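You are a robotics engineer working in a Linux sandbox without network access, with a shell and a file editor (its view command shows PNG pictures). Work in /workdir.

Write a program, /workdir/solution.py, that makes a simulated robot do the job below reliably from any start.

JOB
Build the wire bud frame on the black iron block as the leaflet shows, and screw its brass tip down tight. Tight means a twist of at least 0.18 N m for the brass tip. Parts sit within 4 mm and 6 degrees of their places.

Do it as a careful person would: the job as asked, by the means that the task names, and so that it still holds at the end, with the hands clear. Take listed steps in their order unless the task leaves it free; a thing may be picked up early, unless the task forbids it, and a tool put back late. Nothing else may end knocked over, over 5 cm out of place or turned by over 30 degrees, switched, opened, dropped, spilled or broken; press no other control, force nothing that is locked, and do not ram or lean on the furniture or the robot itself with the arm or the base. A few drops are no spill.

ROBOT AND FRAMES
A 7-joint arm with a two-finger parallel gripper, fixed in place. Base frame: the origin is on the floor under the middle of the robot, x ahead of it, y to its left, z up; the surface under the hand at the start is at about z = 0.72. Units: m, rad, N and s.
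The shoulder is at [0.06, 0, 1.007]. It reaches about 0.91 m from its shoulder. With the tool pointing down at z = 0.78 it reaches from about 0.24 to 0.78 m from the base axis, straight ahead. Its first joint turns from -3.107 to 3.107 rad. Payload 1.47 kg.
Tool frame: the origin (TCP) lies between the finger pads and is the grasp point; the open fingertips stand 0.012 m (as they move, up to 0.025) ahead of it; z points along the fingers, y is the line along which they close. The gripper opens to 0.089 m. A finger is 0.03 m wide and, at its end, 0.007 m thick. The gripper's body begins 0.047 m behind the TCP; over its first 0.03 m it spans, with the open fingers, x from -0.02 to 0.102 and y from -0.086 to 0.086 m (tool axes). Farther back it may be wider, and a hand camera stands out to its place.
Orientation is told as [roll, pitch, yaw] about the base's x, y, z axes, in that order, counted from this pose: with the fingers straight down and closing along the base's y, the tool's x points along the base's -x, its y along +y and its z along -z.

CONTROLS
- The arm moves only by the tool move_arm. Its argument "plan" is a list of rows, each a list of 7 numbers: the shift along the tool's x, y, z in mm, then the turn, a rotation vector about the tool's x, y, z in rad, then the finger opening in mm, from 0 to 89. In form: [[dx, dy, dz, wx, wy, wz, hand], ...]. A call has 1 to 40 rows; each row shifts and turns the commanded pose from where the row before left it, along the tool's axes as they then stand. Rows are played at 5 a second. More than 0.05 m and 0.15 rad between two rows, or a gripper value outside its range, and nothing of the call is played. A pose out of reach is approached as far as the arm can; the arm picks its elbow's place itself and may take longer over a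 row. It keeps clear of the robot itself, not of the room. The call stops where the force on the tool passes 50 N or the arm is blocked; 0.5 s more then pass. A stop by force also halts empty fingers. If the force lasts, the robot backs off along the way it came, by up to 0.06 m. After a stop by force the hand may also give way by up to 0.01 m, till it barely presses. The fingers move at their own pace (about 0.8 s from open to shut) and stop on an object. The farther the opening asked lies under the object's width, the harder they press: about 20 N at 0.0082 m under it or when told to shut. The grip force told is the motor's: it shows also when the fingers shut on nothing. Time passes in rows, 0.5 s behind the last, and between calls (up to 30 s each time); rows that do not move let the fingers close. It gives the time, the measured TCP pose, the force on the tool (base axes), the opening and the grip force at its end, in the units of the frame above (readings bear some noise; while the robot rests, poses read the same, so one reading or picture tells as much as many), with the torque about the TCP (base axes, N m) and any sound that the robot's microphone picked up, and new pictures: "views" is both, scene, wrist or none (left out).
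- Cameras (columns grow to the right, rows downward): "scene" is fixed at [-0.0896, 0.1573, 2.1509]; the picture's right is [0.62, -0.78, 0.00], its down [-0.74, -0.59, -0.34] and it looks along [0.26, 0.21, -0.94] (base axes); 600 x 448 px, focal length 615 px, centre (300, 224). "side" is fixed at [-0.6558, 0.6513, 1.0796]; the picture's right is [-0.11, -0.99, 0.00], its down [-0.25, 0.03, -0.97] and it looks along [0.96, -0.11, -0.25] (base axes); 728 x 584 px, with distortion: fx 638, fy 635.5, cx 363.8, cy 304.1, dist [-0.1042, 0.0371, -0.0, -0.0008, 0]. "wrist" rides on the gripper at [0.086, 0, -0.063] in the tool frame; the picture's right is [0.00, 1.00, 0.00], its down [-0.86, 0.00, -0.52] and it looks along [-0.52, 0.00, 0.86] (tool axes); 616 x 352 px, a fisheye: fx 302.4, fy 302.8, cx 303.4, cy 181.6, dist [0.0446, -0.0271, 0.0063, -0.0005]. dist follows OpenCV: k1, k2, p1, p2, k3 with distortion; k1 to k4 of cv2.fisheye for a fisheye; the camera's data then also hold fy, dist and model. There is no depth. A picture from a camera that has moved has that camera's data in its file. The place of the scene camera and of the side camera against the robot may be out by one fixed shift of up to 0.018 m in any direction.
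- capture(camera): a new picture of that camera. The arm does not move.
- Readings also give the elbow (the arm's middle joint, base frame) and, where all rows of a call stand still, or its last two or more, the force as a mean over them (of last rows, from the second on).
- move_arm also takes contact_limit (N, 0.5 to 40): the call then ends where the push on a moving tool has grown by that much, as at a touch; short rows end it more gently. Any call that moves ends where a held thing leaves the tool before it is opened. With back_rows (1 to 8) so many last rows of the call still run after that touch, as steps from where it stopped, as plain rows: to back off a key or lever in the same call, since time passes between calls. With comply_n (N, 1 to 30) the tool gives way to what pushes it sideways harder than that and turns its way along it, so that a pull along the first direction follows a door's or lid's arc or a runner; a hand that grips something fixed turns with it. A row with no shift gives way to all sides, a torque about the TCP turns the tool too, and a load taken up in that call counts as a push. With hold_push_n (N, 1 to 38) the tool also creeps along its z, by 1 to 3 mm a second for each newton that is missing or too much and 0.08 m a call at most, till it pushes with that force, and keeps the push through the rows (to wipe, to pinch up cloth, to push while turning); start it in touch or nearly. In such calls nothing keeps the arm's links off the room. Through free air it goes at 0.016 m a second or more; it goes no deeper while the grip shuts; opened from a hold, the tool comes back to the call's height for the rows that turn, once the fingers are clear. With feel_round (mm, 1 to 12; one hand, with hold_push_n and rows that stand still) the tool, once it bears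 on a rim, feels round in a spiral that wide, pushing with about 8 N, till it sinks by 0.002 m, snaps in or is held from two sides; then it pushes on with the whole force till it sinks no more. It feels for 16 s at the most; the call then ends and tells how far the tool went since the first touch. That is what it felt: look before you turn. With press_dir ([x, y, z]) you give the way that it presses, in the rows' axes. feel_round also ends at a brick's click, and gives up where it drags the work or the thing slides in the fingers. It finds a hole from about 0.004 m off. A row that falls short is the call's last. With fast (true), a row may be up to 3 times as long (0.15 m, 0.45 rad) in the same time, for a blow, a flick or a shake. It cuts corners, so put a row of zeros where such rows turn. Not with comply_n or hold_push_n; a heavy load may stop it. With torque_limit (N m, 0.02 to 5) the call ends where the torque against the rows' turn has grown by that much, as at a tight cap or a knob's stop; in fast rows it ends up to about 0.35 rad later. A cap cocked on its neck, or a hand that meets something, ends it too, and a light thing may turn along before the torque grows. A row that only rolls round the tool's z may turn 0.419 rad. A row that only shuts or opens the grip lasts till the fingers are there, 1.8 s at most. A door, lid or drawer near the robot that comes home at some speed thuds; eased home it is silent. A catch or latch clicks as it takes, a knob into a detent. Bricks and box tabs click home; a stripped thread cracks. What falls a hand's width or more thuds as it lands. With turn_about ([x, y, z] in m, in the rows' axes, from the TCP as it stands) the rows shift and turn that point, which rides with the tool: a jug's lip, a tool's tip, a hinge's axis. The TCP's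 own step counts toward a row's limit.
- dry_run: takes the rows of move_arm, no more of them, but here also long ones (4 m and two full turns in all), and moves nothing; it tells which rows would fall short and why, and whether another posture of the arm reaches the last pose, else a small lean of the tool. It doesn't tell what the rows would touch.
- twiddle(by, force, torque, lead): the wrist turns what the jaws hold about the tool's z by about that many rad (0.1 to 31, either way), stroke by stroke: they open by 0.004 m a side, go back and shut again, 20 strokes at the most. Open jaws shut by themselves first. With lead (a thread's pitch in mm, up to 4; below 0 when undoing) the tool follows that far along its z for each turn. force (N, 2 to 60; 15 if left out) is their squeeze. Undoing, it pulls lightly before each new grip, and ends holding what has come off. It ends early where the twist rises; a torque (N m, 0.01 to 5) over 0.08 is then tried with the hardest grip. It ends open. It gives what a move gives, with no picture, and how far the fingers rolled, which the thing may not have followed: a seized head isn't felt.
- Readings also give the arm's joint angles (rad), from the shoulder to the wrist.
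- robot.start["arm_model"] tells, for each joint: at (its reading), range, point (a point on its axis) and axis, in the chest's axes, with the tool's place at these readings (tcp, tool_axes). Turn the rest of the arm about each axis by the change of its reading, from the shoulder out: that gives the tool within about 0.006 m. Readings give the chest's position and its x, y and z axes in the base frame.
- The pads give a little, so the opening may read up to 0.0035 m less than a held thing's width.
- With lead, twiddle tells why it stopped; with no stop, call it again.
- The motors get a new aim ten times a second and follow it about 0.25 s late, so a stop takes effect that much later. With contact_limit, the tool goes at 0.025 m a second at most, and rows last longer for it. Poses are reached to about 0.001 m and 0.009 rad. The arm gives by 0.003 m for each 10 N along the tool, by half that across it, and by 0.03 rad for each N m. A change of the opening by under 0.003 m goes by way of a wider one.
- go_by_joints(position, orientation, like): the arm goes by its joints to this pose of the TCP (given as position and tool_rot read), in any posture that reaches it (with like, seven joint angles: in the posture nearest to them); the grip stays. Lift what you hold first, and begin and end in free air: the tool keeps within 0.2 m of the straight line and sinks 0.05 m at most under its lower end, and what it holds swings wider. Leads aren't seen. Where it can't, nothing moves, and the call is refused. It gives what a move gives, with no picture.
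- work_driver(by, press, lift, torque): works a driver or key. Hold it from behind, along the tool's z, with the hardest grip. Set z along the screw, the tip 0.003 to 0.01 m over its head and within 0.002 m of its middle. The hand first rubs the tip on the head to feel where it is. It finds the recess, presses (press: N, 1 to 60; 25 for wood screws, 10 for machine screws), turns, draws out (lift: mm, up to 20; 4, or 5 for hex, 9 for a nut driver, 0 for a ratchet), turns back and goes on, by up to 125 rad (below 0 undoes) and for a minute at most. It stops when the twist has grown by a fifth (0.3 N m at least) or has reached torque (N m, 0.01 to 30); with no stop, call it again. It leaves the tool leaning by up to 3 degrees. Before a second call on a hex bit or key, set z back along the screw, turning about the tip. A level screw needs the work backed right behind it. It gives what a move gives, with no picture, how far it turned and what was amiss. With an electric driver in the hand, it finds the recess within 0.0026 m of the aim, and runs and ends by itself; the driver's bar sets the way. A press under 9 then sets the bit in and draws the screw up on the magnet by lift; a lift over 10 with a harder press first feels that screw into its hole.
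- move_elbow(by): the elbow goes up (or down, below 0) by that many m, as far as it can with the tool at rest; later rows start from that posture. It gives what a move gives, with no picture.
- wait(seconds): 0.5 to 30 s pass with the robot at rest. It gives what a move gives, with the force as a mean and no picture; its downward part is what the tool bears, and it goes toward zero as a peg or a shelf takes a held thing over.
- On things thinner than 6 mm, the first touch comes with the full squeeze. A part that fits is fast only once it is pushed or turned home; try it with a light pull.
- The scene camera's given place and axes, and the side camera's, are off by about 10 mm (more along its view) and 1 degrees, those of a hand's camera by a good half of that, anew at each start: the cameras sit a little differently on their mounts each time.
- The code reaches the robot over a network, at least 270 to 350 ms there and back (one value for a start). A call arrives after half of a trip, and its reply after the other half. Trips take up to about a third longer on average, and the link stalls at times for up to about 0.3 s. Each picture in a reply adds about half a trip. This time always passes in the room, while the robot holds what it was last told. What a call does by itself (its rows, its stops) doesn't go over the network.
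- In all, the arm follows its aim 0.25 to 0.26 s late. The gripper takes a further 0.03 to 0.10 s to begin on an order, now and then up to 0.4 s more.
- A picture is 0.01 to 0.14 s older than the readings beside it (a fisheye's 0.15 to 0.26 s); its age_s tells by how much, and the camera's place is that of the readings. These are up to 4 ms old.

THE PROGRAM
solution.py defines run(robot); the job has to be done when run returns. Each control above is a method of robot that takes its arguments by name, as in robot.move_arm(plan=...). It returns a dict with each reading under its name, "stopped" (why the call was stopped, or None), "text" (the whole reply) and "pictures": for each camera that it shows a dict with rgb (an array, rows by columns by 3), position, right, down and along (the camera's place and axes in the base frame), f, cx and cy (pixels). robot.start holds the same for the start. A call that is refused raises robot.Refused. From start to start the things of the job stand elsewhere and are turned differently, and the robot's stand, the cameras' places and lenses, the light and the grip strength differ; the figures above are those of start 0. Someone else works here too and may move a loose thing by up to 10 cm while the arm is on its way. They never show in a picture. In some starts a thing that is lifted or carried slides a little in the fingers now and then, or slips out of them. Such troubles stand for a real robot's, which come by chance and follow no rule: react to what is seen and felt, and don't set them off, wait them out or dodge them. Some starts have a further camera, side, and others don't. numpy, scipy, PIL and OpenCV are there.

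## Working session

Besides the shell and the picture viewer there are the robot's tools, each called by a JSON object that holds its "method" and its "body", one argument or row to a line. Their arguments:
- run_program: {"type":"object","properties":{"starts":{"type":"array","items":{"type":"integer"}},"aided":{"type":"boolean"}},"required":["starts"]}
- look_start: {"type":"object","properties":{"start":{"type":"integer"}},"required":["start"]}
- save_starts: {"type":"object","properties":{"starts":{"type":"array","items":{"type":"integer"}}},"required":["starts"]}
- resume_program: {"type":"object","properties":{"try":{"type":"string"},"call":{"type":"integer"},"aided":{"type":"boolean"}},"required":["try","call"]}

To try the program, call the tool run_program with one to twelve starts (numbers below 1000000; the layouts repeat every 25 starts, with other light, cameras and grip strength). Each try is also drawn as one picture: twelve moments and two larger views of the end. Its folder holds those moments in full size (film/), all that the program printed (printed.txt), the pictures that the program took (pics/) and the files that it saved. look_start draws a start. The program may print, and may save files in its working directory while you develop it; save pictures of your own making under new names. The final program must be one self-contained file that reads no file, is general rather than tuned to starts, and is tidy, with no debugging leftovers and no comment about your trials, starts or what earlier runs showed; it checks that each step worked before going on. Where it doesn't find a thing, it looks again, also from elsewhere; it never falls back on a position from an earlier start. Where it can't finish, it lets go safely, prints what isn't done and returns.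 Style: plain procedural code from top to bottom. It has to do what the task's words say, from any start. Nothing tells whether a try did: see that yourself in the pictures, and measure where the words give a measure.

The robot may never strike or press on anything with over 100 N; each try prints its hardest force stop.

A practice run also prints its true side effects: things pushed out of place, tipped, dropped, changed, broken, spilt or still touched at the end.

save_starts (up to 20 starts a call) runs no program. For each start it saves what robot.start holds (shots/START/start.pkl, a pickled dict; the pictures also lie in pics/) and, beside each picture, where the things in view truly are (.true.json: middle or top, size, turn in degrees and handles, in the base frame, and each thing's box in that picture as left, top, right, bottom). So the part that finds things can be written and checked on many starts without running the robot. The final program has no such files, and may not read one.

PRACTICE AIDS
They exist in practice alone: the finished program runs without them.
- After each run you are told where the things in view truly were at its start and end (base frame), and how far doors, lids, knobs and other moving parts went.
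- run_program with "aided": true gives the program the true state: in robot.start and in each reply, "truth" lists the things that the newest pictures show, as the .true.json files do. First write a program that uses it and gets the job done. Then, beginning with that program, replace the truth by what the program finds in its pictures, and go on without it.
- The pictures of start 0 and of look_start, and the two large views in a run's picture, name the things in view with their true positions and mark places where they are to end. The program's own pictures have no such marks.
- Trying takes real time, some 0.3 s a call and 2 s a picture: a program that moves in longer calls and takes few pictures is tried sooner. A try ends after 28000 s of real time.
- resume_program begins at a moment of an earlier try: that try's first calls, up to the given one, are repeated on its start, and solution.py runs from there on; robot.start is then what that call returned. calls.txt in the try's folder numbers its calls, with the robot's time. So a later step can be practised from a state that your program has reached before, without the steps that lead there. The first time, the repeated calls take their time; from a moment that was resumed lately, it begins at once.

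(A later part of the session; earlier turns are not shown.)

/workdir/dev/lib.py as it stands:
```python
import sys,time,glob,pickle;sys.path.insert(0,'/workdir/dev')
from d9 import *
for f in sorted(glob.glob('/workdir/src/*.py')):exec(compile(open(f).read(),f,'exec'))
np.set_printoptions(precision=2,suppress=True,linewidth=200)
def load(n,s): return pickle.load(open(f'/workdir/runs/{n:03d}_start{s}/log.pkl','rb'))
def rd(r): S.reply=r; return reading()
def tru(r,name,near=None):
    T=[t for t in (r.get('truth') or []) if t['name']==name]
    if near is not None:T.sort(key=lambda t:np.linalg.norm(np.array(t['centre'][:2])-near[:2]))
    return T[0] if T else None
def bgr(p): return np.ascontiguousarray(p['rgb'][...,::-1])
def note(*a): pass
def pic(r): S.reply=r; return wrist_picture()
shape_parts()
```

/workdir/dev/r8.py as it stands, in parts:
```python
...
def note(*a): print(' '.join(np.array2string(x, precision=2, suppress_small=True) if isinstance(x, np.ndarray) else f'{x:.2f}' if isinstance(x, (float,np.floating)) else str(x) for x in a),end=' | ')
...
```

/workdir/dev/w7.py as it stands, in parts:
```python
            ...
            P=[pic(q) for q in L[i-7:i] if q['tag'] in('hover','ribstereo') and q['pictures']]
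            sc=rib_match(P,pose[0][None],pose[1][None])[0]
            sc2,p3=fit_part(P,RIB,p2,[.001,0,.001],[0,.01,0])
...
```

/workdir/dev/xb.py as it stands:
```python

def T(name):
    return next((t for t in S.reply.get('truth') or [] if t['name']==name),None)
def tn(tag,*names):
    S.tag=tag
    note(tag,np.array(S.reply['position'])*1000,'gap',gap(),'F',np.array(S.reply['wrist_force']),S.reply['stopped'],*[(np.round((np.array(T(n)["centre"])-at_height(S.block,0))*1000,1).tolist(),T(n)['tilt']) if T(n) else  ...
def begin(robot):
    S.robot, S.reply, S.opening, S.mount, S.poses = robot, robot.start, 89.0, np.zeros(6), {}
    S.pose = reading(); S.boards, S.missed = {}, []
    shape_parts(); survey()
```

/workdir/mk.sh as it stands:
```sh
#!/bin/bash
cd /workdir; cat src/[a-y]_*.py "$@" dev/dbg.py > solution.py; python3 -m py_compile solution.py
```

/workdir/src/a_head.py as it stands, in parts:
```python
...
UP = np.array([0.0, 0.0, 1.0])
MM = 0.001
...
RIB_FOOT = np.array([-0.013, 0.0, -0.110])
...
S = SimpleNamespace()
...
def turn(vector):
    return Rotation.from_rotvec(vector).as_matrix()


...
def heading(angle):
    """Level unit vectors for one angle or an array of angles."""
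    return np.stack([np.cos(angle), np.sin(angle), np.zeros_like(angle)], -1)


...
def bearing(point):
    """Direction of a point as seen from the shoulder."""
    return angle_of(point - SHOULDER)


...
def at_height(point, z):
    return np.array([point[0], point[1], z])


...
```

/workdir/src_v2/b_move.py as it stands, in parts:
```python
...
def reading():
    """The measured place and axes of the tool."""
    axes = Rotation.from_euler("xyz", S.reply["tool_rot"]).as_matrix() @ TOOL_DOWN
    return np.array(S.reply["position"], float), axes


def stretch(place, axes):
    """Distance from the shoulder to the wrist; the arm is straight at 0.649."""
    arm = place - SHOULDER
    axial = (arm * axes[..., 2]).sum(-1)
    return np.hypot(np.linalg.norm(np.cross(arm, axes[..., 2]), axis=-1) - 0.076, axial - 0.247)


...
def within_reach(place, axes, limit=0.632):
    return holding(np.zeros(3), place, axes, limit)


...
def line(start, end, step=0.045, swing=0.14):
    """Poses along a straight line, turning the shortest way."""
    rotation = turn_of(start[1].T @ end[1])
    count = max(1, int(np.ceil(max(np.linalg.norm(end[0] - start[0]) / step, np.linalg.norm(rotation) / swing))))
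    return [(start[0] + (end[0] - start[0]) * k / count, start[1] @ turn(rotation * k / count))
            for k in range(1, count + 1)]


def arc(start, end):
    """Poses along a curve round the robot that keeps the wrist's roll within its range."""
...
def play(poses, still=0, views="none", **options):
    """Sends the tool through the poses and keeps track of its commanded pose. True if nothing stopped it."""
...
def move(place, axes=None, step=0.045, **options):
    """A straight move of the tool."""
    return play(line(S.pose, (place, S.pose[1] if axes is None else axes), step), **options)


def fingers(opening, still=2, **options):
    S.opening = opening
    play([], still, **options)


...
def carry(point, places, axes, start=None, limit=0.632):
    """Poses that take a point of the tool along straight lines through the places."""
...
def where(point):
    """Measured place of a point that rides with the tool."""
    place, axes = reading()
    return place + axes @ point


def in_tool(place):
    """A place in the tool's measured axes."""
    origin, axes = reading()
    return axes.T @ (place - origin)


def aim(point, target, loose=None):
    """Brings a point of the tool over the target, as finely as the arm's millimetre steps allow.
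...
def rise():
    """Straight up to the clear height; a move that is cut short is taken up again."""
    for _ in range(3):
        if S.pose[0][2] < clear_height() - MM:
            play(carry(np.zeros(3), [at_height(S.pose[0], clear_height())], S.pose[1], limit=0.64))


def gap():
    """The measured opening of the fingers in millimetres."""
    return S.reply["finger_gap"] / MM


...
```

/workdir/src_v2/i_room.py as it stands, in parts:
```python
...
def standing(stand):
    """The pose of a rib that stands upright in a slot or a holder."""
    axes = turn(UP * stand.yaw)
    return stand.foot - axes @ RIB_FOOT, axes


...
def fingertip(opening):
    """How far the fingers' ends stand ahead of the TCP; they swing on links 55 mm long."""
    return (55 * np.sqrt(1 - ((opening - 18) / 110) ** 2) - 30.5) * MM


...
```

```bash
cd /workdir && ls runs | tail -50 | tr '\n' ' '; cat rn.sh nt.sh; sed -i 's/            sc=rib_match(P/            if not P: continue\n            sc=rib_match(P/' dev/w7.py && time python3 dev/w7.py 30 $(ls runs | grep ^030 | sed 's/.*start//')
```

```text
023_start11 023_start13 023_start14 023_start18 023_start2 023_start21 023_start5 023_start8 024_start13 024_start14 025_start100 025_start101 025_start102 025_start106 025_start108 025_start111 025_start112 025_start113 025_start115 025_start116 026_start128 026_start129 026_start132 026_start134 026_start135 026_start142 026_start144 026_start145 027_start128 027_start129 028_start128 028_start129 029_start117 029_start118 029_start119 029_start120 029_start121 029_start122 029_start123 029_start124 029_start126 029_start127 030_start150 030_start153 030_start154 030_start157 030_start159 030_start160 030_start167 030_start169 #!/bin/bash
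# recovery notes, compact
./nt.sh $1 ${2:-135} | awk '/DROP|LOST/{c++} c>=1' | grep -v -e '\] look' -e '\] prong' -e '\] probe' -e 'crown' -e 'brass' -e '\] rough' -e 'hover rib' -e 'plan rib 3.0 cost [0-9]\{3\}' -e '\] LOST chest' -e '\] board' -e 'ribsearch' | awk '
/\] wide/{w++; lastw=$0; next} /\] depth/{d=$3; if(w){ds=ds" "sprintf("%.0f",d)}; next}
/plan rib/{pl=$0; next}
{ if(w){print "   wide x" w " " lastw " depths" substr(ds,1,60); w=0; ds=""}; if(pl && /touch|shut|MISSED|UNFIN|make room/){print pl; pl=""}; print}' | sed 's/\.\([0-9]\)[0-9]*\([] ]\)/.\1\2/g' | uniq -f1
#!/bin/bash
cat /workdir/runs/$1/notes.txt | sed 's/array//g; s/  */ /g; s/stopped in row [0-9]*: the force on the tool changed.*got/TOUCH/; s/ None / /' | cut -c1-${2:-220}
150 79 settle: d -0.5 rot [-0.12 -0.   -1.01] 0.74 0.77 
150 100 settle: d -4.1 rot [ 0.72  0.   -4.32] 0.77 0.58 | dyaw -0.1 lean [ 0.59 -0.8 ] dc [0.36 0.62 1.41] | dyaw -4.4 lean [ 0.48 -0.04] dc [ 0.79 -3.53 -0.95] true tilt 1
150 186 settle: d 1.4 rot [-0.64 -0.    0.93] 0.62 0.61 
150 206 settle: d 1.0 rot [-0.74 -0.    1.8 ] 0.75 0.72 | dyaw -1.8 lean [-0.67  0.14] dc [ 0.28 -1.02  1.21] | dyaw 0.0 lean [-0.74 -0.58] dc [0.24 0.03 0.94] true tilt 1
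159 106 settle: d -0.1 rot [ 0.54 -0.   -0.95] 0.83 0.82 
159 126 settle: d -0.3 rot [ 0.47 -0.   -0.05] 0.61 0.60 
159 146 settle: d 0.1 rot [ 0.65 -0.   -0.89] 0.57 0.57 
159 166 settle: d -0.4 rot [ 0.47  0.   -0.56] 0.58 0.58 
159 186 settle: d -0.3 rot [ 0.66 -0.   -0.14] 0.59 0.57 
159 206 settle: d 0.1 rot [ 0.49 -0.   -0.54] 0.58 0.57 
159 226 settle: d -0.2 rot [ 0.34  0.   -0.3 ] 0.59 0.59 
159 246 settle: d -0.1 rot [ 0.51  0.   -0.52] 0.59 0.58 
159 266 settle: d -0.1 rot [ 0.28  0.   -0.27] 0.58 0.58 
159 286 settle: d -0.5 rot [ 0.57 -0.   -0.27] 0.58 0.57 
159 306 settle: d -0.3 rot [ 0.35  0.   -0.73] 0.61 0.61 
159 326 settle: d -0.5 rot [ 0.49 -0.   -0.72] 0.58 0.57 
159 346 settle: d -0.3 rot [ 0.18  0.   -0.14] 0.58 0.58 
159 366 settle: d -0.4 rot [ 0.59 -0.   -0.3 ] 0.59 0.58 
159 386 settle: d -0.5 rot [ 0.56  0.   -0.68] 0.58 0.57 
159 406 settle: d -0.3 rot [ 0.38  0.   -0.43] 0.58 0.58 
159 426 settle: d -0.8 rot [ 0.89  0.   -1.04] 0.56 0.55 
159 446 settle: d -0.2 rot [ 0.45 -0.   -0.48] 0.63 0.63 
159 466 settle: d -0.7 rot [ 0.59 -0.   -0.58] 0.60 0.58 
159 486 settle: d -0.1 rot [ 0.47  0.   -0.53] 0.59 0.59 
159 507 settle: d -0.5 rot [ 0.59 -0.   -0.48] 0.57 0.59 
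159 528 settle: d -0.3 rot [ 0.63  0.   -0.75] 0.60 0.60 
159 548 settle: d -0.5 rot [ 0.55  0.   -0.66] 0.59 0.58 
159 568 settle: d 0.0 rot [ 0.59  0.   -0.98] 0.60 0.60 
159 588 settle: d 0.2 rot [ 0.43 -0.   -0.53] 0.58 0.57 
159 608 settle: d 0.2 rot [ 0.39  0.   -0.73] 0.58 0.58 
159 628 settle: d -0.1 rot [ 0.5   0.   -0.41] 0.61 0.60 
159 648 settle: d -0.3 rot [ 0.35 -0.   -0.72] 0.62 0.61 
159 668 settle: d -0.1 rot [ 0.39 -0.   -0.28] 0.60 0.60 
159 688 settle: d -0.2 rot [ 0.32 -0.   -1.19] 0.60 0.60 
159 708 settle: d -0.2 rot [ 0.3   0.   -0.48] 0.61 0.61 
159 728 settle: d -0.2 rot [ 0.55 -0.   -0.26] 0.59 0.58 
159 748 settle: d 0.4 rot [ 0.58 -0.   -0.29] 0.61 0.60 
159 769 settle: d -0.2 rot [ 0.37 -0.   -0.22] 0.57 0.57 
159 789 settle: d -0.4 rot [ 0.59  0.   -0.29] 0.58 0.57 
159 809 settle: d -0.4 rot [ 0.5  -0.   -0.87] 0.59 0.59 
159 829 settle: d -0.2 rot [ 0.5   0.   -0.13] 0.60 0.60 
159 849 settle: d -0.4 rot [ 0.43 -0.   -0.29] 0.60 0.60 
159 870 settle: d -0.3 rot [ 0.57 -0.   -0.57] 0.56 0.57 
159 890 settle: d -0.2 rot [ 0.45  0.   -0.54] 0.57 0.57 
159 910 settle: d -0.1 rot [ 0.38 -0.   -0.96] 0.60 0.59 
159 930 settle: d -0.1 rot [ 0.51  0.   -0.44] 0.60 0.60 
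159 951 settle: d -0.2 rot [ 0.36  0.   -0.21] 0.56 0.56 
159 971 settle: d 0.1 rot [ 0.42 -0.   -0.75] 0.58 0.58 
159 991 settle: d 0.2 rot [ 0.22  0.   -0.4 ] 0.59 0.58 
159 1011 settle: d -0.6 rot [ 0.56 -0.    0.07] 0.61 0.59 
159 1032 settle: d -0.4 rot [ 0.41 -0.   -0.59] 0.56 0.57 
159 1052 settle: d -0.3 rot [ 0.51  0.   -0.29] 0.59 0.59 
159 1072 settle: d -0.2 rot [ 0.71  0.   -0.58] 0.57 0.57 
159 1092 settle: d -0.1 rot [ 0.43  0.   -0.14] 0.58 0.58 
159 1113 settle: d -0.5 rot [ 0.47 -0.   -0.62] 0.57 0.56 
159 1133 settle: d -0.1 rot [ 0.33 -0.   -0.56] 0.61 0.60 
159 1153 settle: d 0.2 rot [ 0.19 -0.   -0.1 ] 0.59 0.59 
159 1173 settle: d 0.2 rot [ 0.28 -0.    0.25] 0.60 0.60 
159 1194 settle: d -0.3 rot [ 0.61  0.   -0.79] 0.59 0.60 
160 74 settle: d -0.4 rot [ 0.15  0.   -0.04] 0.76 0.76 | dyaw -5.8 lean [0.96 4.  ] dc [0.57 0.08 0.91] | dyaw -5.8 lean [1.04 4.15] dc [ 0.55 -0.33  0.82] true tilt 3
160 215 settle: d -2.3 rot [ 1.85  0.   -6.61] 0.60 0.58 
160 266 settle: d -1.8 rot [-0.66  0.   -1.53] 0.83 0.69 
160 288 settle: d -1.3 rot [ 0.63 -0.   -5.68] 0.84 0.74 | dyaw 2.8 lean [ 0.73 -0.36] dc [ 0.82 -0.48  2.94] | dyaw -2.9 lean [0.79 0.34] dc [ 0.66 -1.75  3.79] true tilt 3
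160 621 settle: d 0.7 rot [-0.24 -0.   -0.61] 0.80 0.79 | dyaw 1.8 lean [0.53 0.73] dc [-0.17 -0.36  2.14] | dyaw 1.2 lean [0.59 0.5 ] dc [-0.19  0.38  2.  ] true tilt 1
160 787 settle: d -0.1 rot [-1.91 -0.   -7.42] 0.88 0.64 
160 790 settle: d -0.1 rot [-1.91 -0.   -7.42] 0.91 0.65 
160 801 settle: d -0.8 rot [ 0.78  0.   -1.5 ] 0.83 0.83 
160 804 settle: d -0.8 rot [ 0.78  0.   -1.5 ] 0.86 0.87 
160 823 settle: d -0.8 rot [ 0.48 -0.   -0.77] 0.85 0.88 
160 850 settle: d -1.2 rot [-1.42  0.    2.41] 0.92 0.86 | dyaw -0.7 lean [1.24 1.11] dc [ 1.29 -0.3  -0.22] | dyaw 1.7 lean [ 1.57 -0.36] dc [ 1.58 -1.37 -0.41] true tilt 1
160 904 settle: d -0.9 rot [ 0.47 -0.   -0.8 ] 0.46 0.49 
160 907 settle: d -0.9 rot [ 0.47 -0.   -0.8 ] 0.48 0.51 
160 917 settle: d -0.0 rot [ 0.2   0.   -1.22] 0.55 0.54 
160 920 settle: d -0.0 rot [ 0.2   0.   -1.22] 0.48 0.50 
169 98 settle: d 1.2 rot [ 0.22 -0.    1.54] 0.58 0.55 
169 101 settle: d 1.2 rot [ 0.22 -0.    1.54] 0.42 0.61 
169 112 settle: d 0.9 rot [ 1.5  -0.   -1.58] 0.98 0.92 
169 115 settle: d 0.9 rot [ 1.5  -0.   -1.58] 0.92 0.89 
169 135 settle: d 1.4 rot [ 0.29 -0.   -1.09] 0.44 0.44 
169 155 settle: d 0.7 rot [-0.19  0.   -0.36] 0.85 0.83 | dyaw 0.4 lean [-2.2   0.06] dc [ 0.45 -0.33  0.35] | dyaw 0.1 lean [-2.23 -0.14] dc [0.45 0.4  0.23] true tilt 3
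169 380 settle: d -0.6 rot [ 1.6  0.  -0.9] 0.85 0.74 | dyaw 1.2 lean [4.5  2.57] dc [-1.83 -0.63 -1.85] | dyaw 0.3 lean [4.09 4.24] dc [-1.37 -1.5  -1.56] true tilt 2
real	2m51.257s
user	3m7.296s
sys	0m11.135s
```

```bash
cd /workdir && cp -r src src_v3 && cat > dev/x14.py <<'EOF'

def rtruth():
    ts=[t for t in S.reply.get('truth') or [] if t['name']=='wire rib']
    if not ts: return None
    t=min(ts,key=lambda t:np.linalg.norm(np.array(t['centre'])-reading()[0]))
    return np.round(in_tool(np.array(t['centre']))*1000,1).tolist(), t['yaw'], t['tilt']
def slide_in(foot, axes, stand, phi, push, inset):
    outward, aside = heading(stand.yaw), heading(stand.yaw + np.pi / 2)
    mouth = stand.foot + stand.depth * UP
    corner = foot + axes.T @ outward * 0.015
    tilted = turn(aside * phi) @ axes
    target = mouth + (0.015 - inset) * outward - 0.004 * aside
    play(carry(corner, [target + 0.005 * UP], tilted), still=2)
    aim(corner, target)
    move(S.pose[0] - 0.012 * UP, step=MM, contact_limit=1.5)
    down = lambda: (reading()[1].T @ -UP).tolist()
    play([], 4, hold_push_n=push, press_dir=down())
    top = where(corner)[2]
    trace = []
    for k in range(10):
        S.pose = reading()[0], S.pose[1]
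        move(S.pose[0] + MM * aside, step=0.5 * MM, still=2, hold_push_n=push, press_dir=down())
        d = top - where(corner)[2]
        trace.append((round((where(corner) - mouth) @ aside * 1000, 1), round(d * 1000, 1), round(np.array(S.reply['wrist_force']) @ aside, 1)))
        if d > 1.5 * MM: break
    note('slide', 'top', (top - mouth[2]) * 1000, ' '.join('%.1f/%.1f/%.1f' % t for t in trace))
    if d > 1.5 * MM:
        trace = []
        for share in (0.75, 0.5, 0.25, 0.0):
            S.pose = reading()[0], S.pose[1]
            a = turn(aside * phi * share) @ axes
            c = where(corner) + outward * inset / 4
            play(line(S.pose, (c - a @ corner, a), 0.002), still=2, hold_push_n=push + 2, press_dir=down())
            trace.append(top - where(corner)[2])
        play([], 8, hold_push_n=push + 2, press_dir=down(), views='wrist')
        note('sink', np.array(trace + [top - where(corner)[2]]) * 1000, np.array(S.reply['wrist_force']), gap(), rtruth())
    S.pose = reading()[0], S.pose[1]
    return top - where(corner)[2] > 0.012
def run(robot):
    begin(robot)
    v=int(robot.start['pictures']['wrist']['rgb'].sum())
    rng=np.random.default_rng(v)
    side=1 if abs(bearing(S.holders[6].foot))<abs(bearing(S.holders[7].foot)) else -1
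    h=S.holders[6 if side==1 else 7]
    pose=standing(h); way=-side*heading(h.yaw+np.pi/2)
    x=pose[1]@[np.sin(-.05),0,np.cos(-.05)]
    axes=np.stack([x,np.cross(way,x),way],1)
    point=pose[0]+pose[1]@(RIB_FOOT+[.0268,0,.100])
    place=point+(0.012-fingertip(31.))*way
    S.opening,S.rib_width=53.,31.
    rise()
    play(arc(S.pose,within_reach(at_height(place-0.05*way,1.15),axes)))
    play(carry(np.zeros(3),[place-0.05*way,place],axes,limit=.648),still=2,contact_limit=5.)
    note('at',in_tool(place)*1000,S.reply['stopped'],stretch(place,axes))
    tests=[(0.12,0.0),(0.0,0.0),(0.12,0.035),(0.12,-0.05),(0.2,0.07),(0.12,-0.07),(0.0,0.02),(0.2,-0.1),(0.0,-0.035)]
    for phi,twist in tests:
        fingers(19.,4,views='wrist')
        foot=in_tool(h.foot); nominal=reading()[1]
        note('TEST',phi,twist,gap(),rtruth())
        move(S.pose[0]+0.025*UP,step=.005,still=2)
        ok=slide_in(foot,turn(UP*twist)@nominal,h,phi,2.0,0.003*(phi>0))
        for again in range(2):
            if ok: break
            move(S.pose[0]+0.02*UP,step=.005,still=2,views='wrist'); note('retry',gap(),rtruth())
            ok=slide_in(foot,nominal,h,0.12,2.0,0.003)
        if not ok: note('gave up'); break
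        fingers(45.,3)
        move(place,axes,step=.003,still=2)
    print('done')
EOF
./mk.sh dev/xb.py dev/x14.py
```

```text
(no output)
```

{"method": "run_program", "body": {
  "starts": [3,4,9],
  "aided": true
}}

```text
start 3: the program ran to its end; ended at 308 s after 146 calls; force stops 0; side effects: bud side is still touched; picture: runs/031_start3/film.png
truly, at the start (base frame, m): iron block middle [0.298, 0.452, 0.848], turned -138.0 degrees; wire rib middle [0.23, 0.587, 0.846], turned 45.0 degrees; wire rib middle [0.2, 0.616, 0.846], turned 45.0 degrees; wire rib middle [0.171, 0.646, 0.846], turned 45.0 degrees; wire rib middle [0.141, 0.676, 0.846], turned 45.0 degrees; wire rib middle [0.41, 0.385, 0.846], turned 45.0 degrees; wire rib middle [0.44, 0.355, 0.846], turned 45.0 degrees; wire rib middle [0.469, 0.325, 0.846], turned 45.0 degrees; wire rib middle [0.499, 0.295, 0.846], turned 45.0 degrees; woven wire band middle [0.064, 0.765, 0.74], turned -45.0 degrees; large twisted hoop middle [0.587, 0.218, 0.744], turned -45.0 degrees; small twisted hoop middle [0.064, 0.765, 0.744], turned -45.0 degrees; crown cup middle [0.507, 0.455, 0.738], turned 151.0 degrees; brass tip middle [0.763, 0.152, 0.738], turned 43.0 degrees; parts board middle [0.127, 0.701, 0.733], turned -45.0 degrees
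truly, at the end (base frame, m): iron block middle [0.298, 0.452, 0.848], turned -138.0 degrees; wire rib middle [0.23, 0.587, 0.846], turned 45.0 degrees; wire rib middle [0.2, 0.616, 0.846], turned 45.0 degrees; wire rib middle [0.171, 0.646, 0.846], turned 45.0 degrees; wire rib middle [0.141, 0.676, 0.846], turned 45.0 degrees; wire rib middle [0.408, 0.386, 0.846], turned 45.0 degrees; wire rib middle [0.438, 0.357, 0.846], turned 45.0 degrees; wire rib middle [0.468, 0.327, 0.846], turned 45.0 degrees; wire rib middle [0.502, 0.294, 0.863], turned 45.0 degrees; woven wire band middle [0.064, 0.765, 0.74], turned -45.0 degrees; large twisted hoop middle [0.587, 0.218, 0.744], turned -45.0 degrees; small twisted hoop middle [0.064, 0.765, 0.744], turned -45.0 degrees; crown cup middle [0.507, 0.455, 0.738], turned 151.0 degrees; brass tip middle [0.763, 0.152, 0.738], turned 43.0 degrees; parts board middle [0.53, 0.275, 0.733], turned -45.0 degrees; wire S-hook middle [0.651, 0.424, 0.722], turned 70.0 degrees
done

start 4: the program ran to its end; ended at 286 s after 130 calls; force stops 0; side effects: bud right is still touched; picture: runs/031_start4/film.png
truly, at the start (base frame, m): iron block middle [0.594, 0.02, 0.848], turned -90.0 degrees; wire rib middle [0.551, 0.169, 0.846], turned -2.0 degrees; wire rib middle [0.553, 0.211, 0.846], turned -2.0 degrees; wire rib middle [0.554, 0.253, 0.846], turned -2.0 degrees; wire rib middle [0.556, 0.295, 0.846], turned -2.0 degrees; wire rib middle [0.563, -0.11, 0.846], turned -1.0 degrees; wire rib middle [0.563, -0.152, 0.846], turned -1.0 degrees; wire rib middle [0.562, -0.194, 0.846], turned -1.0 degrees; wire rib middle [0.561, -0.236, 0.846], turned -1.0 degrees; woven wire band middle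 [0.568, 0.412, 0.74], turned -92.0 degrees; large twisted hoop middle [0.567, -0.352, 0.744], turned -91.0 degrees; small twisted hoop middle [0.568, 0.412, 0.744], turned -92.0 degrees; crown cup middle [0.58, -0.528, 0.731], turned -71.0 degrees; brass tip middle [0.46, -0.533, 0.738], turned 49.0 degrees; long piece of binding wire middle [0.709, 0.145, 0.721]; parts board middle [0.565, 0.322, 0.733], turned -92.0 degrees
truly, at the end (base frame, m): iron block middle [0.594, 0.02, 0.848], turned -90.0 degrees; wire rib middle [0.551, 0.169, 0.846], turned -2.0 degrees; wire rib middle [0.553, 0.211, 0.846], turned -2.0 degrees; wire rib middle [0.554, 0.253, 0.846], turned -2.0 degrees; wire rib middle [0.556, 0.295, 0.846], turned -2.0 degrees; wire rib middle [0.556, -0.078, 0.846], turned 0.0 degrees; wire rib middle [0.555, -0.12, 0.846], turned 0.0 degrees; wire rib middle [0.555, -0.162, 0.846], turned 0.0 degrees; wire rib middle [0.554, -0.204, 0.846], turned 0.0 degrees; woven wire band middle [0.568, 0.412, 0.74], turned -92.0 degrees; large twisted hoop middle [0.562, -0.326, 0.743], turned -90.0 degrees; small twisted hoop middle [0.568, 0.412, 0.744], turned -92.0 degrees; crown cup middle [0.58, -0.528, 0.731], turned -71.0 degrees; brass tip middle [0.46, -0.533, 0.738], turned 49.0 degrees; parts board middle [0.562, -0.244, 0.733], turned -90.0 degrees; wire S-hook middle [0.76, -0.26, 0.722], turned 25.0 degrees
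done

start 9: the program ran to its end; ended at 303 s after 142 calls; force stops 0; side effects: bud right is still touched; picture: runs/031_start9/film.png
truly, at the start (base frame, m): iron block middle [0.393, 0.474, 0.848], turned -38.0 degrees; wire rib middle [0.276, 0.584, 0.846], turned 46.0 degrees; wire rib middle [0.246, 0.614, 0.846], turned 46.0 degrees; wire rib middle [0.215, 0.643, 0.846], turned 46.0 degrees; wire rib middle [0.185, 0.672, 0.846], turned 46.0 degrees; wire rib middle [0.487, 0.391, 0.846], turned 45.0 degrees; wire rib middle [0.517, 0.362, 0.846], turned 45.0 degrees; wire rib middle [0.546, 0.332, 0.846], turned 45.0 degrees; wire rib middle [0.576, 0.302, 0.846], turned 45.0 degrees; woven wire band middle [0.106, 0.759, 0.74], turned -44.0 degrees; large twisted hoop middle [0.664, 0.225, 0.744], turned -45.0 degrees; small twisted hoop middle [0.106, 0.759, 0.744], turned -44.0 degrees; crown cup middle [0.519, 0.198, 0.735], turned 129.0 degrees; brass tip middle [0.567, 0.141, 0.738], turned 134.0 degrees; parts board middle [0.607, 0.282, 0.733], turned -45.0 degrees
truly, at the end (base frame, m): iron block middle [0.393, 0.474, 0.848], turned -38.0 degrees; wire rib middle [0.276, 0.584, 0.846], turned 46.0 degrees; wire rib middle [0.246, 0.614, 0.846], turned 46.0 degrees; wire rib middle [0.215, 0.643, 0.846], turned 46.0 degrees; wire rib middle [0.185, 0.672, 0.846], turned 46.0 degrees; wire rib middle [0.475, 0.401, 0.846], turned 45.0 degrees; wire rib middle [0.505, 0.371, 0.846], turned 45.0 degrees; wire rib middle [0.535, 0.342, 0.846], turned 45.0 degrees; wire rib middle [0.564, 0.312, 0.846], turned 45.0 degrees; woven wire band middle [0.106, 0.759, 0.74], turned -44.0 degrees; large twisted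 hoop middle [0.641, 0.223, 0.743], turned -40.0 degrees; small twisted hoop middle [0.106, 0.759, 0.744], turned -44.0 degrees; crown cup middle [0.513, 0.196, 0.731], turned 136.0 degrees; brass tip middle [0.567, 0.141, 0.738], turned 134.0 degrees; parts board middle [0.598, 0.289, 0.733], turned -45.0 degrees; wire S-hook middle [0.721, 0.424, 0.722], turned 70.0 degrees
done
```

```bash
cd /workdir && for s in 3 4 9; do echo == $s; ./nt.sh 031_start$s 260 | grep -v -e board -e mount -e leaflet; done
```

```text
== 3
[13|70] at [-0.1 -0.71 -0.13] 0.608
[14|72] TEST 0.120 0.000 32.400 ([17.7, -13.3, 16.0], 45.0, 3)
[24|90] slide top -0.065 -4.5/-0.2/0.6 -2.8/-0.3/0.6 -2.5/-0.4/-0.2 -0.9/0.1/-0.0 0.0/0.0/0.4 1.2/3.6/0.6
[29|100] sink [3.12 2.13 1.38 0.64 0.54] [ 0.3 -1. 4.5] 32.400 ([17.3, -13.1, 17.2], 45.0, 4)
[30|102] retry 32.400 ([17.7, -13.0, 17.3], 45.0, 4)
[43|123] slide top 0.020 -3.3/-0.1/-0.6 -2.4/0.0/-0.4 -1.0/0.0/0.4 -0.3/-0.1/-0.7 0.8/0.0/-0.5 2.0/1.7/0.5
[48|132] sink [3.16 2.31 1.57 0.67 0.67] [0.1 0.6 4.1] 32.400 ([17.4, -13.7, 17.2], 45.0, 4)
[49|134] retry 32.400 ([16.9, -13.8, 17.1], 45.0, 4)
[61|154] slide top 0.040 -2.9/-0.1/0.8 -1.5/-0.0/0.4 -0.7/-0.2/-0.1 -0.2/0.1/-0.2 1.4/0.1/0.2 2.0/-0.2/-0.3 3.6/0.2/0.2 4.0/0.1/-0.6 5.0/3.4/0.8
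[66|163] sink [ 7.53 11.95 13.6 14.23 14.69] [2.5 0.8 2.3] 32.400 ([17.4, -13.2, 18.3], 45.0, 6)
[69|169] TEST 0.000 0.000 32.300 ([18.3, -13.4, 9.6], 45.0, 1)
[77|184] slide top 0.130 -3.9/0.0/0.4 -2.4/-0.1/-0.7 -1.7/-0.2/-1.1 -0.2/1.6/0.6
[82|192] sink [ 6.52 11.32 16.62 17.89 17.87] [-0.4 -0.9 4. ] 32.300 ([18.1, -14.0, 9.4], 45.0, 1)
[85|198] TEST 0.120 0.035 32.300 ([19.0, -13.6, 8.2], 45.0, 2)
[94|214] slide top 0.044 -3.8/0.0/-0.4 -2.3/0.1/0.1 -1.6/1.2/0.7 -0.4/4.4/0.8
[99|223] sink [ 4.59 8.03 10.32 13.05 17.11] [-1.7 -1. 3.3] 32.300 ([19.1, -13.7, 9.3], 46.0, 1)
[102|228] TEST 0.120 -0.050 32.000 ([17.6, -13.8, 9.9], 46.0, 2)
[110|243] slide top 0.250 -1.6/0.2/0.4 -0.9/-0.1/-1.5 0.2/0.9/0.4 0.6/3.7/-0.3
[115|252] sink [3.43 2.51 1.53 0.86 0.79] [ 0.3 -0.6 5.4] 32.200 ([17.1, -12.9, 10.4], 43.0, 2)
[116|255] retry 32.100 ([16.9, -13.2, 10.4], 43.0, 1)
[126|272] slide top 0.270 -3.2/0.1/-0.1 -3.0/0.1/-0.7 -1.3/0.1/-0.0 -0.7/0.1/-0.8 1.1/0.6/-0.2 1.6/3.7/1.1
[131|281] sink [3.19 2.65 1.54 0.82 0.66] [-0.2 0.1 2.3] 32.100 ([17.0, -13.4, 10.1], 46.0, 2)
[132|283] retry 32.100 ([17.1, -13.4, 10.5], 46.0, 1)
[141|299] slide top 0.243 -3.1/-0.1/0.2 -2.3/-0.2/-0.1 -1.4/-0.2/0.4 -0.4/-0.2/-0.4 1.5/0.2/1.3 1.9/3.6/0.7
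[146|308] sink [3.26 2.28 1.52 0.61 0.64] [ 0.1 -0.3 3.9] 32.100 ([17.0, -13.1, 11.2], 45.0, 2)
[146|308] gave up
== 4
[13|70] at [-0.23 0.51 1.68] 0.682
[14|72] TEST 0.120 0.000 19.300 ([34.0, -6.1, 24.1], -1.0, 6)
[22|86] slide top 2.687 -4.7/0.8/-1.0 -3.5/1.7/-2.0
[27|94] sink [ 6.03 6.33 9.05 16.11 29.1 ] [ 0. -0.2 0.6] 19.300 ([35.3, 4.8, 22.2], -1.0, 4)
[30|99] TEST 0.000 0.000 19.400 ([34.6, 4.6, 22.3], -1.0, 4)
[35|110] slide top -10.314 -3.2/3.1/-0.2
[40|118] sink [ 8.3 8.1 13.3 18.82 25.29] [ 0.1 -2.4 2.6] 18.900 ([46.7, 18.3, 20.3], -1.0, 5)
[43|126] TEST 0.120 0.035 18.300 ([36.3, 8.3, 23.7], -1.0, 5)
[58|153] slide top 3.015 -3.1/0.8/-1.5 -2.6/1.4/-2.8 -1.2/1.0/-3.9 -0.4/1.1/-2.7 0.4/1.0/-2.7 1.0/0.9/-3.2 2.2/0.9/-2.6 3.3/0.8/-3.0 3.6/0.9/-4.1 5.1/1.1/-3.0
[59|155] retry 18.500 ([6.8, -6.6, 29.0], 0.0, 8)
[63|163] slide top -10.112 -3.3/4.4/-0.8
[68|171] sink [13.07 12.94 15.09 22.07 28.58] [-0.1 -0.1 0.1] 18.500 ([52.5, 27.4, 30.9], -1.0, 6)
[71|176] TEST 0.120 -0.050 18.400 ([51.3, 26.7, 31.3], -1.0, 6)
[77|188] slide top -11.135 -2.9/3.9/0.9
[82|197] sink [12.14 17.67 19.38 18.5 18.5 ] [0. 0.5 3.5] 18.400 ([64.1, 28.2, 34.4], -1.0, 6)
[85|203] TEST 0.200 0.070 18.400 ([60.0, 15.2, 27.5], 0.0, 0)
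[90|214] slide top -9.921 -3.2/3.4/-0.2
[95|220] sink [ 9.81 10.05 9.96 11.14 17.04] [ 0.5 -0.1 -0.6] 18.400 ([66.5, 25.7, 17.1], 0.0, 0)
[98|226] TEST 0.120 -0.070 18.700 ([66.1, 25.2, 16.8], 0.0, 0)
[104|238] slide top -9.943 -3.4/4.8/-0.3
[109|247] sink [11.06 12.13 10.78 10.28 10.17] [-0.9 0.8 3.9] 18.700 ([71.6, 22.7, 27.8], 0.0, 4)
[110|249] retry 18.700 ([54.1, 19.2, 31.0], 0.0, 4)
[115|259] slide top -9.200 -2.7/4.2/-0.2
[120|266] sink [10.37 11.14 11.56 11.33 11.23] [-0.1 -0.1 3.4] 18.700 ([68.4, 31.3, 23.8], 0.0, 4)
[121|269] retry 18.700 ([48.4, 26.5, 27.1], 0.0, 4)
[125|278] slide top -10.957 -3.1/3.8/1.1
[130|286] sink [ 8.43 9.21 10.65 9.6 10.26] [ 0.2 -1.2 2.8] 18.700 ([69.8, 30.5, 23.8], 0.0, 4)
[130|286] gave up
== 9
[13|67] at [-1.07 0.82 0.78] 0.684
[14|69] TEST 0.120 0.000 18.800 ([31.2, 0.9, 24.1], 45.0, 6)
[20|81] slide top -8.919 -4.5/4.2/-0.2
[25|89] sink [15.2 15.41 16.23 21.68 34.21] [ 0.9 -0.5 0.4] 18.500 ([37.2, 27.3, 20.9], 45.0, 4)
[28|95] TEST 0.000 0.000 18.900 ([35.3, 27.1, 21.1], 45.0, 4)
[33|106] slide top -8.653 -3.4/2.5/-1.7
[38|114] sink [11.19 12.43 16.33 18.32 23.3 ] [ 2.4 -1.2 2.2] 19.000 ([43.2, 39.0, 20.5], 45.0, 5)
[41|120] TEST 0.120 0.035 19.000 ([46.6, 35.9, 20.6], 45.0, 5)
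[48|133] slide top -10.101 -3.8/3.2/-2.1
[53|140] sink [ 8.49 8.02 9.16 9.51 11.07] [ 2.6 -2.8 1.8] 19.500 ([38.6, 46.9, 21.4], 45.0, 5)
[54|142] retry 19.000 ([26.7, 33.9, 22.4], 45.0, 4)
[61|154] slide top -10.289 -3.7/3.4/-0.6
[66|162] sink [ 9.19 10.42 10.49 15.55 23.44] [1.5 0.1 4.5] 18.800 ([49.2, 53.5, 18.8], 45.0, 4)
[69|168] TEST 0.120 -0.050 18.800 ([49.3, 46.8, 19.8], 45.0, 5)
[74|179] slide top -10.914 -4.5/4.6/0.4
[79|187] sink [11.89 16.79 18.98 19.28 19.43] [-5.2 -1.1 6.1] 18.800 ([60.1, 55.0, 22.3], 45.0, 4)
[82|194] TEST 0.200 0.070 18.800 ([55.7, 38.8, 22.7], 45.0, 4)
[92|212] slide top -9.637 -3.6/1.4/-1.8 -3.4/1.8/-2.3
[97|219] sink [6.05 6.11 5.96 5.87 8.44] [ 2.9 -3. 2.8] 18.600 ([48.8, 49.5, 20.0], 45.0, 5)
[98|221] retry 18.600 ([35.1, 37.7, 20.8], 45.0, 4)
[102|230] slide top -10.134 -3.5/4.3/0.6
[107|238] sink [10.5 10.44 12.46 12.22 12.52] [1.3 0.1 2.6] 18.600 ([57.3, 46.4, 27.7], 45.0, 4)
[110|243] TEST 0.120 -0.070 18.800 ([54.3, 41.0, 25.3], 45.0, 4)
[115|254] slide top -9.516 -3.3/4.7/-0.2
[120|262] sink [ 9.33 11.43 11.41 10.87 10.87] [-1.9 1.3 3.5] 18.800 ([57.7, 41.7, 29.4], 45.0, 4)
[121|265] retry 18.800 ([42.2, 33.5, 32.3], 45.0, 4)
[125|274] slide top -8.755 -3.5/4.4/0.1
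[130|281] sink [ 9.67 11.25 11.53 11.53 11.65] [-4.3 0.1 6.7] 18.800 ([56.6, 43.2, 28.1], 45.0, 4)
[131|284] retry 18.800 ([38.3, 35.5, 29.2], 45.0, 4)
[137|295] slide top -10.326 -2.3/3.9/0.1
[142|303] sink [10.28 10.66 10.27 9.88 10.39] [-5.3 0.2 7. ] 18.800 ([57.3, 43.0, 28.8], 45.0, 4)
[142|303] gave up
```

```bash
cd /workdir && python3 - <<'EOF'
s=open('dev/x14.py').read()
a=s.index('def slide_in'); b=s.index('def run')
s=s[:a]+'''def press_down(pose, force, still=2):
    play(line(S.pose, pose, 0.002), still, hold_push_n=force, press_dir=(S.pose[1].T @ -UP).tolist())
def slide(point, way, floor, force):
    trace=[]
    for _ in range(14):
        press_down((S.pose[0] + MM * way, S.pose[1]), force, 3)
        trace.append((where(point)[2]-floor)*1000)
        if where(point)[2] < floor: break
    note('slide', np.array(trace).round(1), np.array(S.reply['wrist_force']))
    return where(point)[2] < floor
def slide_in(foot, axes, stand, phi=0.2):
    outward, aside = heading(stand.yaw), heading(stand.yaw + np.pi / 2)
    mouth = stand.foot + stand.depth * UP
    corner = foot + axes.T @ outward * 0.015
    target = mouth + 0.011 * outward - 0.006 * aside
    play(carry(corner, [target + 0.008 * UP], turn(aside * phi) @ axes), still=2)
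    move(S.pose[0] - 0.016 * UP, step=MM, contact_limit=1.5)
    press_down(S.pose, 2.0, 4)
    top = where(corner)[2]
    if not slide(corner, aside, top - 1.5 * MM, 2.0): return False
    if not slide(corner, outward, top - 0.008, 3.0): return False
    press_down((where(corner) - axes @ corner, axes), 4.0, 10)
    play([],1,views='wrist')
    note('sink', (top - where(corner)[2]) * 1000, np.array(S.reply['wrist_force']), gap(), rtruth())
    return top - where(corner)[2] > 0.012
'''+s[b:]
s=s.replace("tests=[(0.12,0.0),(0.0,0.0),(0.12,0.035),(0.12,-0.05),(0.2,0.07),(0.12,-0.07),(0.0,0.02),(0.2,-0.1),(0.0,-0.035)]","sg=1 if v%2 else -1; tests=[(0.2,sg*t) for t in (0,.035,-.05,.07,-.07,.1,-.1,0.02,0.13)]")
s=s.replace("h,phi,2.0,0.003*(phi>0))","h,phi)").replace("h,0.12,2.0,0.003)","h)")
s=s.replace("    S.opening,S.rib_width=53.,31.","    if stretch(place,axes)>.645: return\n    S.opening,S.rib_width=53.,31.")
s=s.replace("fingers(45.,3)","fingers(45.,3); note('board now',[(t['centre'],t['yaw']) for t in S.reply['truth'] if t['name']=='parts board'])")
open('dev/x14.py','w').write(s)
EOF
./mk.sh dev/xb.py dev/x14.py
```

```text
(no output)
```

{"method": "run_program", "body": {
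  "starts": [3,28,53],
  "aided": true
}}

```text
start 3: the program ran to its end; ended at 458 s after 222 calls; force stops 0; side effects: bud side is still touched; picture: runs/032_start3/film.png
truly, at the start (base frame, m): iron block middle [0.298, 0.452, 0.848], turned -138.0 degrees; wire rib middle [0.23, 0.587, 0.846], turned 45.0 degrees; wire rib middle [0.2, 0.616, 0.846], turned 45.0 degrees; wire rib middle [0.171, 0.646, 0.846], turned 45.0 degrees; wire rib middle [0.141, 0.676, 0.846], turned 45.0 degrees; wire rib middle [0.41, 0.385, 0.846], turned 45.0 degrees; wire rib middle [0.44, 0.355, 0.846], turned 45.0 degrees; wire rib middle [0.469, 0.325, 0.846], turned 45.0 degrees; wire rib middle [0.499, 0.295, 0.846], turned 45.0 degrees; woven wire band middle [0.064, 0.765, 0.74], turned -45.0 degrees; large twisted hoop middle [0.587, 0.218, 0.744], turned -45.0 degrees; small twisted hoop middle [0.064, 0.765, 0.744], turned -45.0 degrees; crown cup middle [0.507, 0.455, 0.738], turned 151.0 degrees; brass tip middle [0.763, 0.152, 0.738], turned 43.0 degrees; parts board middle [0.127, 0.701, 0.733], turned -45.0 degrees
truly, at the end (base frame, m): iron block middle [0.298, 0.452, 0.848], turned -138.0 degrees; wire rib middle [0.23, 0.587, 0.846], turned 45.0 degrees; wire rib middle [0.2, 0.616, 0.846], turned 45.0 degrees; wire rib middle [0.171, 0.646, 0.846], turned 45.0 degrees; wire rib middle [0.141, 0.676, 0.846], turned 45.0 degrees; wire rib middle [0.42, 0.397, 0.846], turned 45.0 degrees; wire rib middle [0.45, 0.367, 0.846], turned 45.0 degrees; wire rib middle [0.479, 0.337, 0.846], turned 45.0 degrees; wire rib middle [0.531, 0.31, 0.856], turned 47.0 degrees; woven wire band middle [0.064, 0.765, 0.74], turned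 -45.0 degrees; large twisted hoop middle [0.596, 0.227, 0.744], turned -45.0 degrees; small twisted hoop middle [0.064, 0.765, 0.744], turned -45.0 degrees; crown cup middle [0.522, 0.469, 0.737], turned 150.0 degrees; brass tip middle [0.763, 0.152, 0.738], turned 43.0 degrees; parts board middle [0.542, 0.285, 0.733], turned -45.0 degrees; wire S-hook middle [0.651, 0.424, 0.722], turned 70.0 degrees
done

start 28: the program ran to its end; ended at 410 s after 179 calls; force stops 0; side effects: none; picture: runs/032_start28/film.png
truly, at the start (base frame, m): iron block middle [0.298, 0.452, 0.848], turned -138.0 degrees; wire rib middle [0.23, 0.587, 0.846], turned 45.0 degrees; wire rib middle [0.2, 0.616, 0.846], turned 45.0 degrees; wire rib middle [0.171, 0.646, 0.846], turned 45.0 degrees; wire rib middle [0.141, 0.676, 0.846], turned 45.0 degrees; wire rib middle [0.41, 0.385, 0.846], turned 45.0 degrees; wire rib middle [0.44, 0.355, 0.846], turned 45.0 degrees; wire rib middle [0.469, 0.325, 0.846], turned 45.0 degrees; wire rib middle [0.499, 0.295, 0.846], turned 45.0 degrees; woven wire band middle [0.064, 0.765, 0.74], turned -45.0 degrees; large twisted hoop middle [0.587, 0.218, 0.744], turned -45.0 degrees; small twisted hoop middle [0.064, 0.765, 0.744], turned -45.0 degrees; crown cup middle [0.507, 0.455, 0.738], turned 151.0 degrees; brass tip middle [0.763, 0.152, 0.738], turned 43.0 degrees
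truly, at the end (base frame, m): iron block middle [0.298, 0.452, 0.848], turned -138.0 degrees; wire rib middle [0.23, 0.587, 0.846], turned 45.0 degrees; wire rib middle [0.2, 0.616, 0.846], turned 45.0 degrees; wire rib middle [0.171, 0.646, 0.846], turned 45.0 degrees; wire rib middle [0.141, 0.676, 0.846], turned 45.0 degrees; wire rib middle [0.416, 0.384, 0.846], turned 45.0 degrees; wire rib middle [0.446, 0.355, 0.846], turned 45.0 degrees; wire rib middle [0.476, 0.325, 0.846], turned 45.0 degrees; wire rib middle [0.529, 0.37, 0.744], turned -1.0 degrees; woven wire band middle [0.064, 0.765, 0.74], turned -45.0 degrees; large twisted hoop middle [0.59, 0.22, 0.745], turned -44.0 degrees; small twisted hoop middle [0.064, 0.765, 0.744], turned -45.0 degrees; crown cup middle [0.512, 0.461, 0.737], turned 151.0 degrees; brass tip middle [0.763, 0.152, 0.738], turned 43.0 degrees; parts board middle [0.533, 0.278, 0.733], turned -45.0 degrees; wire S-hook middle [0.651, 0.424, 0.722], turned 70.0 degrees
done

start 53: the program ran to its end; ended at 505 s after 236 calls; force stops 0; side effects: bud side is still touched; picture: runs/032_start53/film.png
truly, at the start (base frame, m): iron block middle [0.298, 0.452, 0.848], turned -138.0 degrees; wire rib middle [0.23, 0.587, 0.846], turned 45.0 degrees; wire rib middle [0.2, 0.616, 0.846], turned 45.0 degrees; wire rib middle [0.171, 0.646, 0.846], turned 45.0 degrees; wire rib middle [0.141, 0.676, 0.846], turned 45.0 degrees; wire rib middle [0.41, 0.385, 0.846], turned 45.0 degrees; wire rib middle [0.44, 0.355, 0.846], turned 45.0 degrees; wire rib middle [0.469, 0.325, 0.846], turned 45.0 degrees; wire rib middle [0.499, 0.295, 0.846], turned 45.0 degrees; woven wire band middle [0.064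, 0.765, 0.74], turned -45.0 degrees; large twisted hoop middle [0.587, 0.218, 0.744], turned -45.0 degrees; small twisted hoop middle [0.064, 0.765, 0.744], turned -45.0 degrees; crown cup middle [0.507, 0.455, 0.738], turned 151.0 degrees; brass tip middle [0.763, 0.152, 0.738], turned 43.0 degrees; parts board middle [0.127, 0.701, 0.733], turned -45.0 degrees; long piece of binding wire middle [0.328, 0.674, 0.721]
truly, at the end (base frame, m): iron block middle [0.298, 0.452, 0.848], turned -138.0 degrees; wire rib middle [0.23, 0.587, 0.846], turned 45.0 degrees; wire rib middle [0.2, 0.616, 0.846], turned 45.0 degrees; wire rib middle [0.171, 0.646, 0.846], turned 45.0 degrees; wire rib middle [0.141, 0.676, 0.846], turned 45.0 degrees; wire rib middle [0.414, 0.391, 0.846], turned 44.0 degrees; wire rib middle [0.443, 0.361, 0.846], turned 44.0 degrees; wire rib middle [0.473, 0.331, 0.846], turned 44.0 degrees; wire rib middle [0.532, 0.31, 0.844], turned 42.0 degrees; woven wire band middle [0.064, 0.765, 0.74], turned -45.0 degrees; large twisted hoop middle [0.59, 0.222, 0.744], turned -45.0 degrees; small twisted hoop middle [0.064, 0.765, 0.744], turned -45.0 degrees; crown cup middle [0.515, 0.463, 0.737], turned 150.0 degrees; brass tip middle [0.763, 0.152, 0.738], turned 43.0 degrees; parts board middle [0.535, 0.28, 0.733], turned -46.0 degrees; wire S-hook middle [0.651, 0.424, 0.722], turned 70.0 degrees
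done
```

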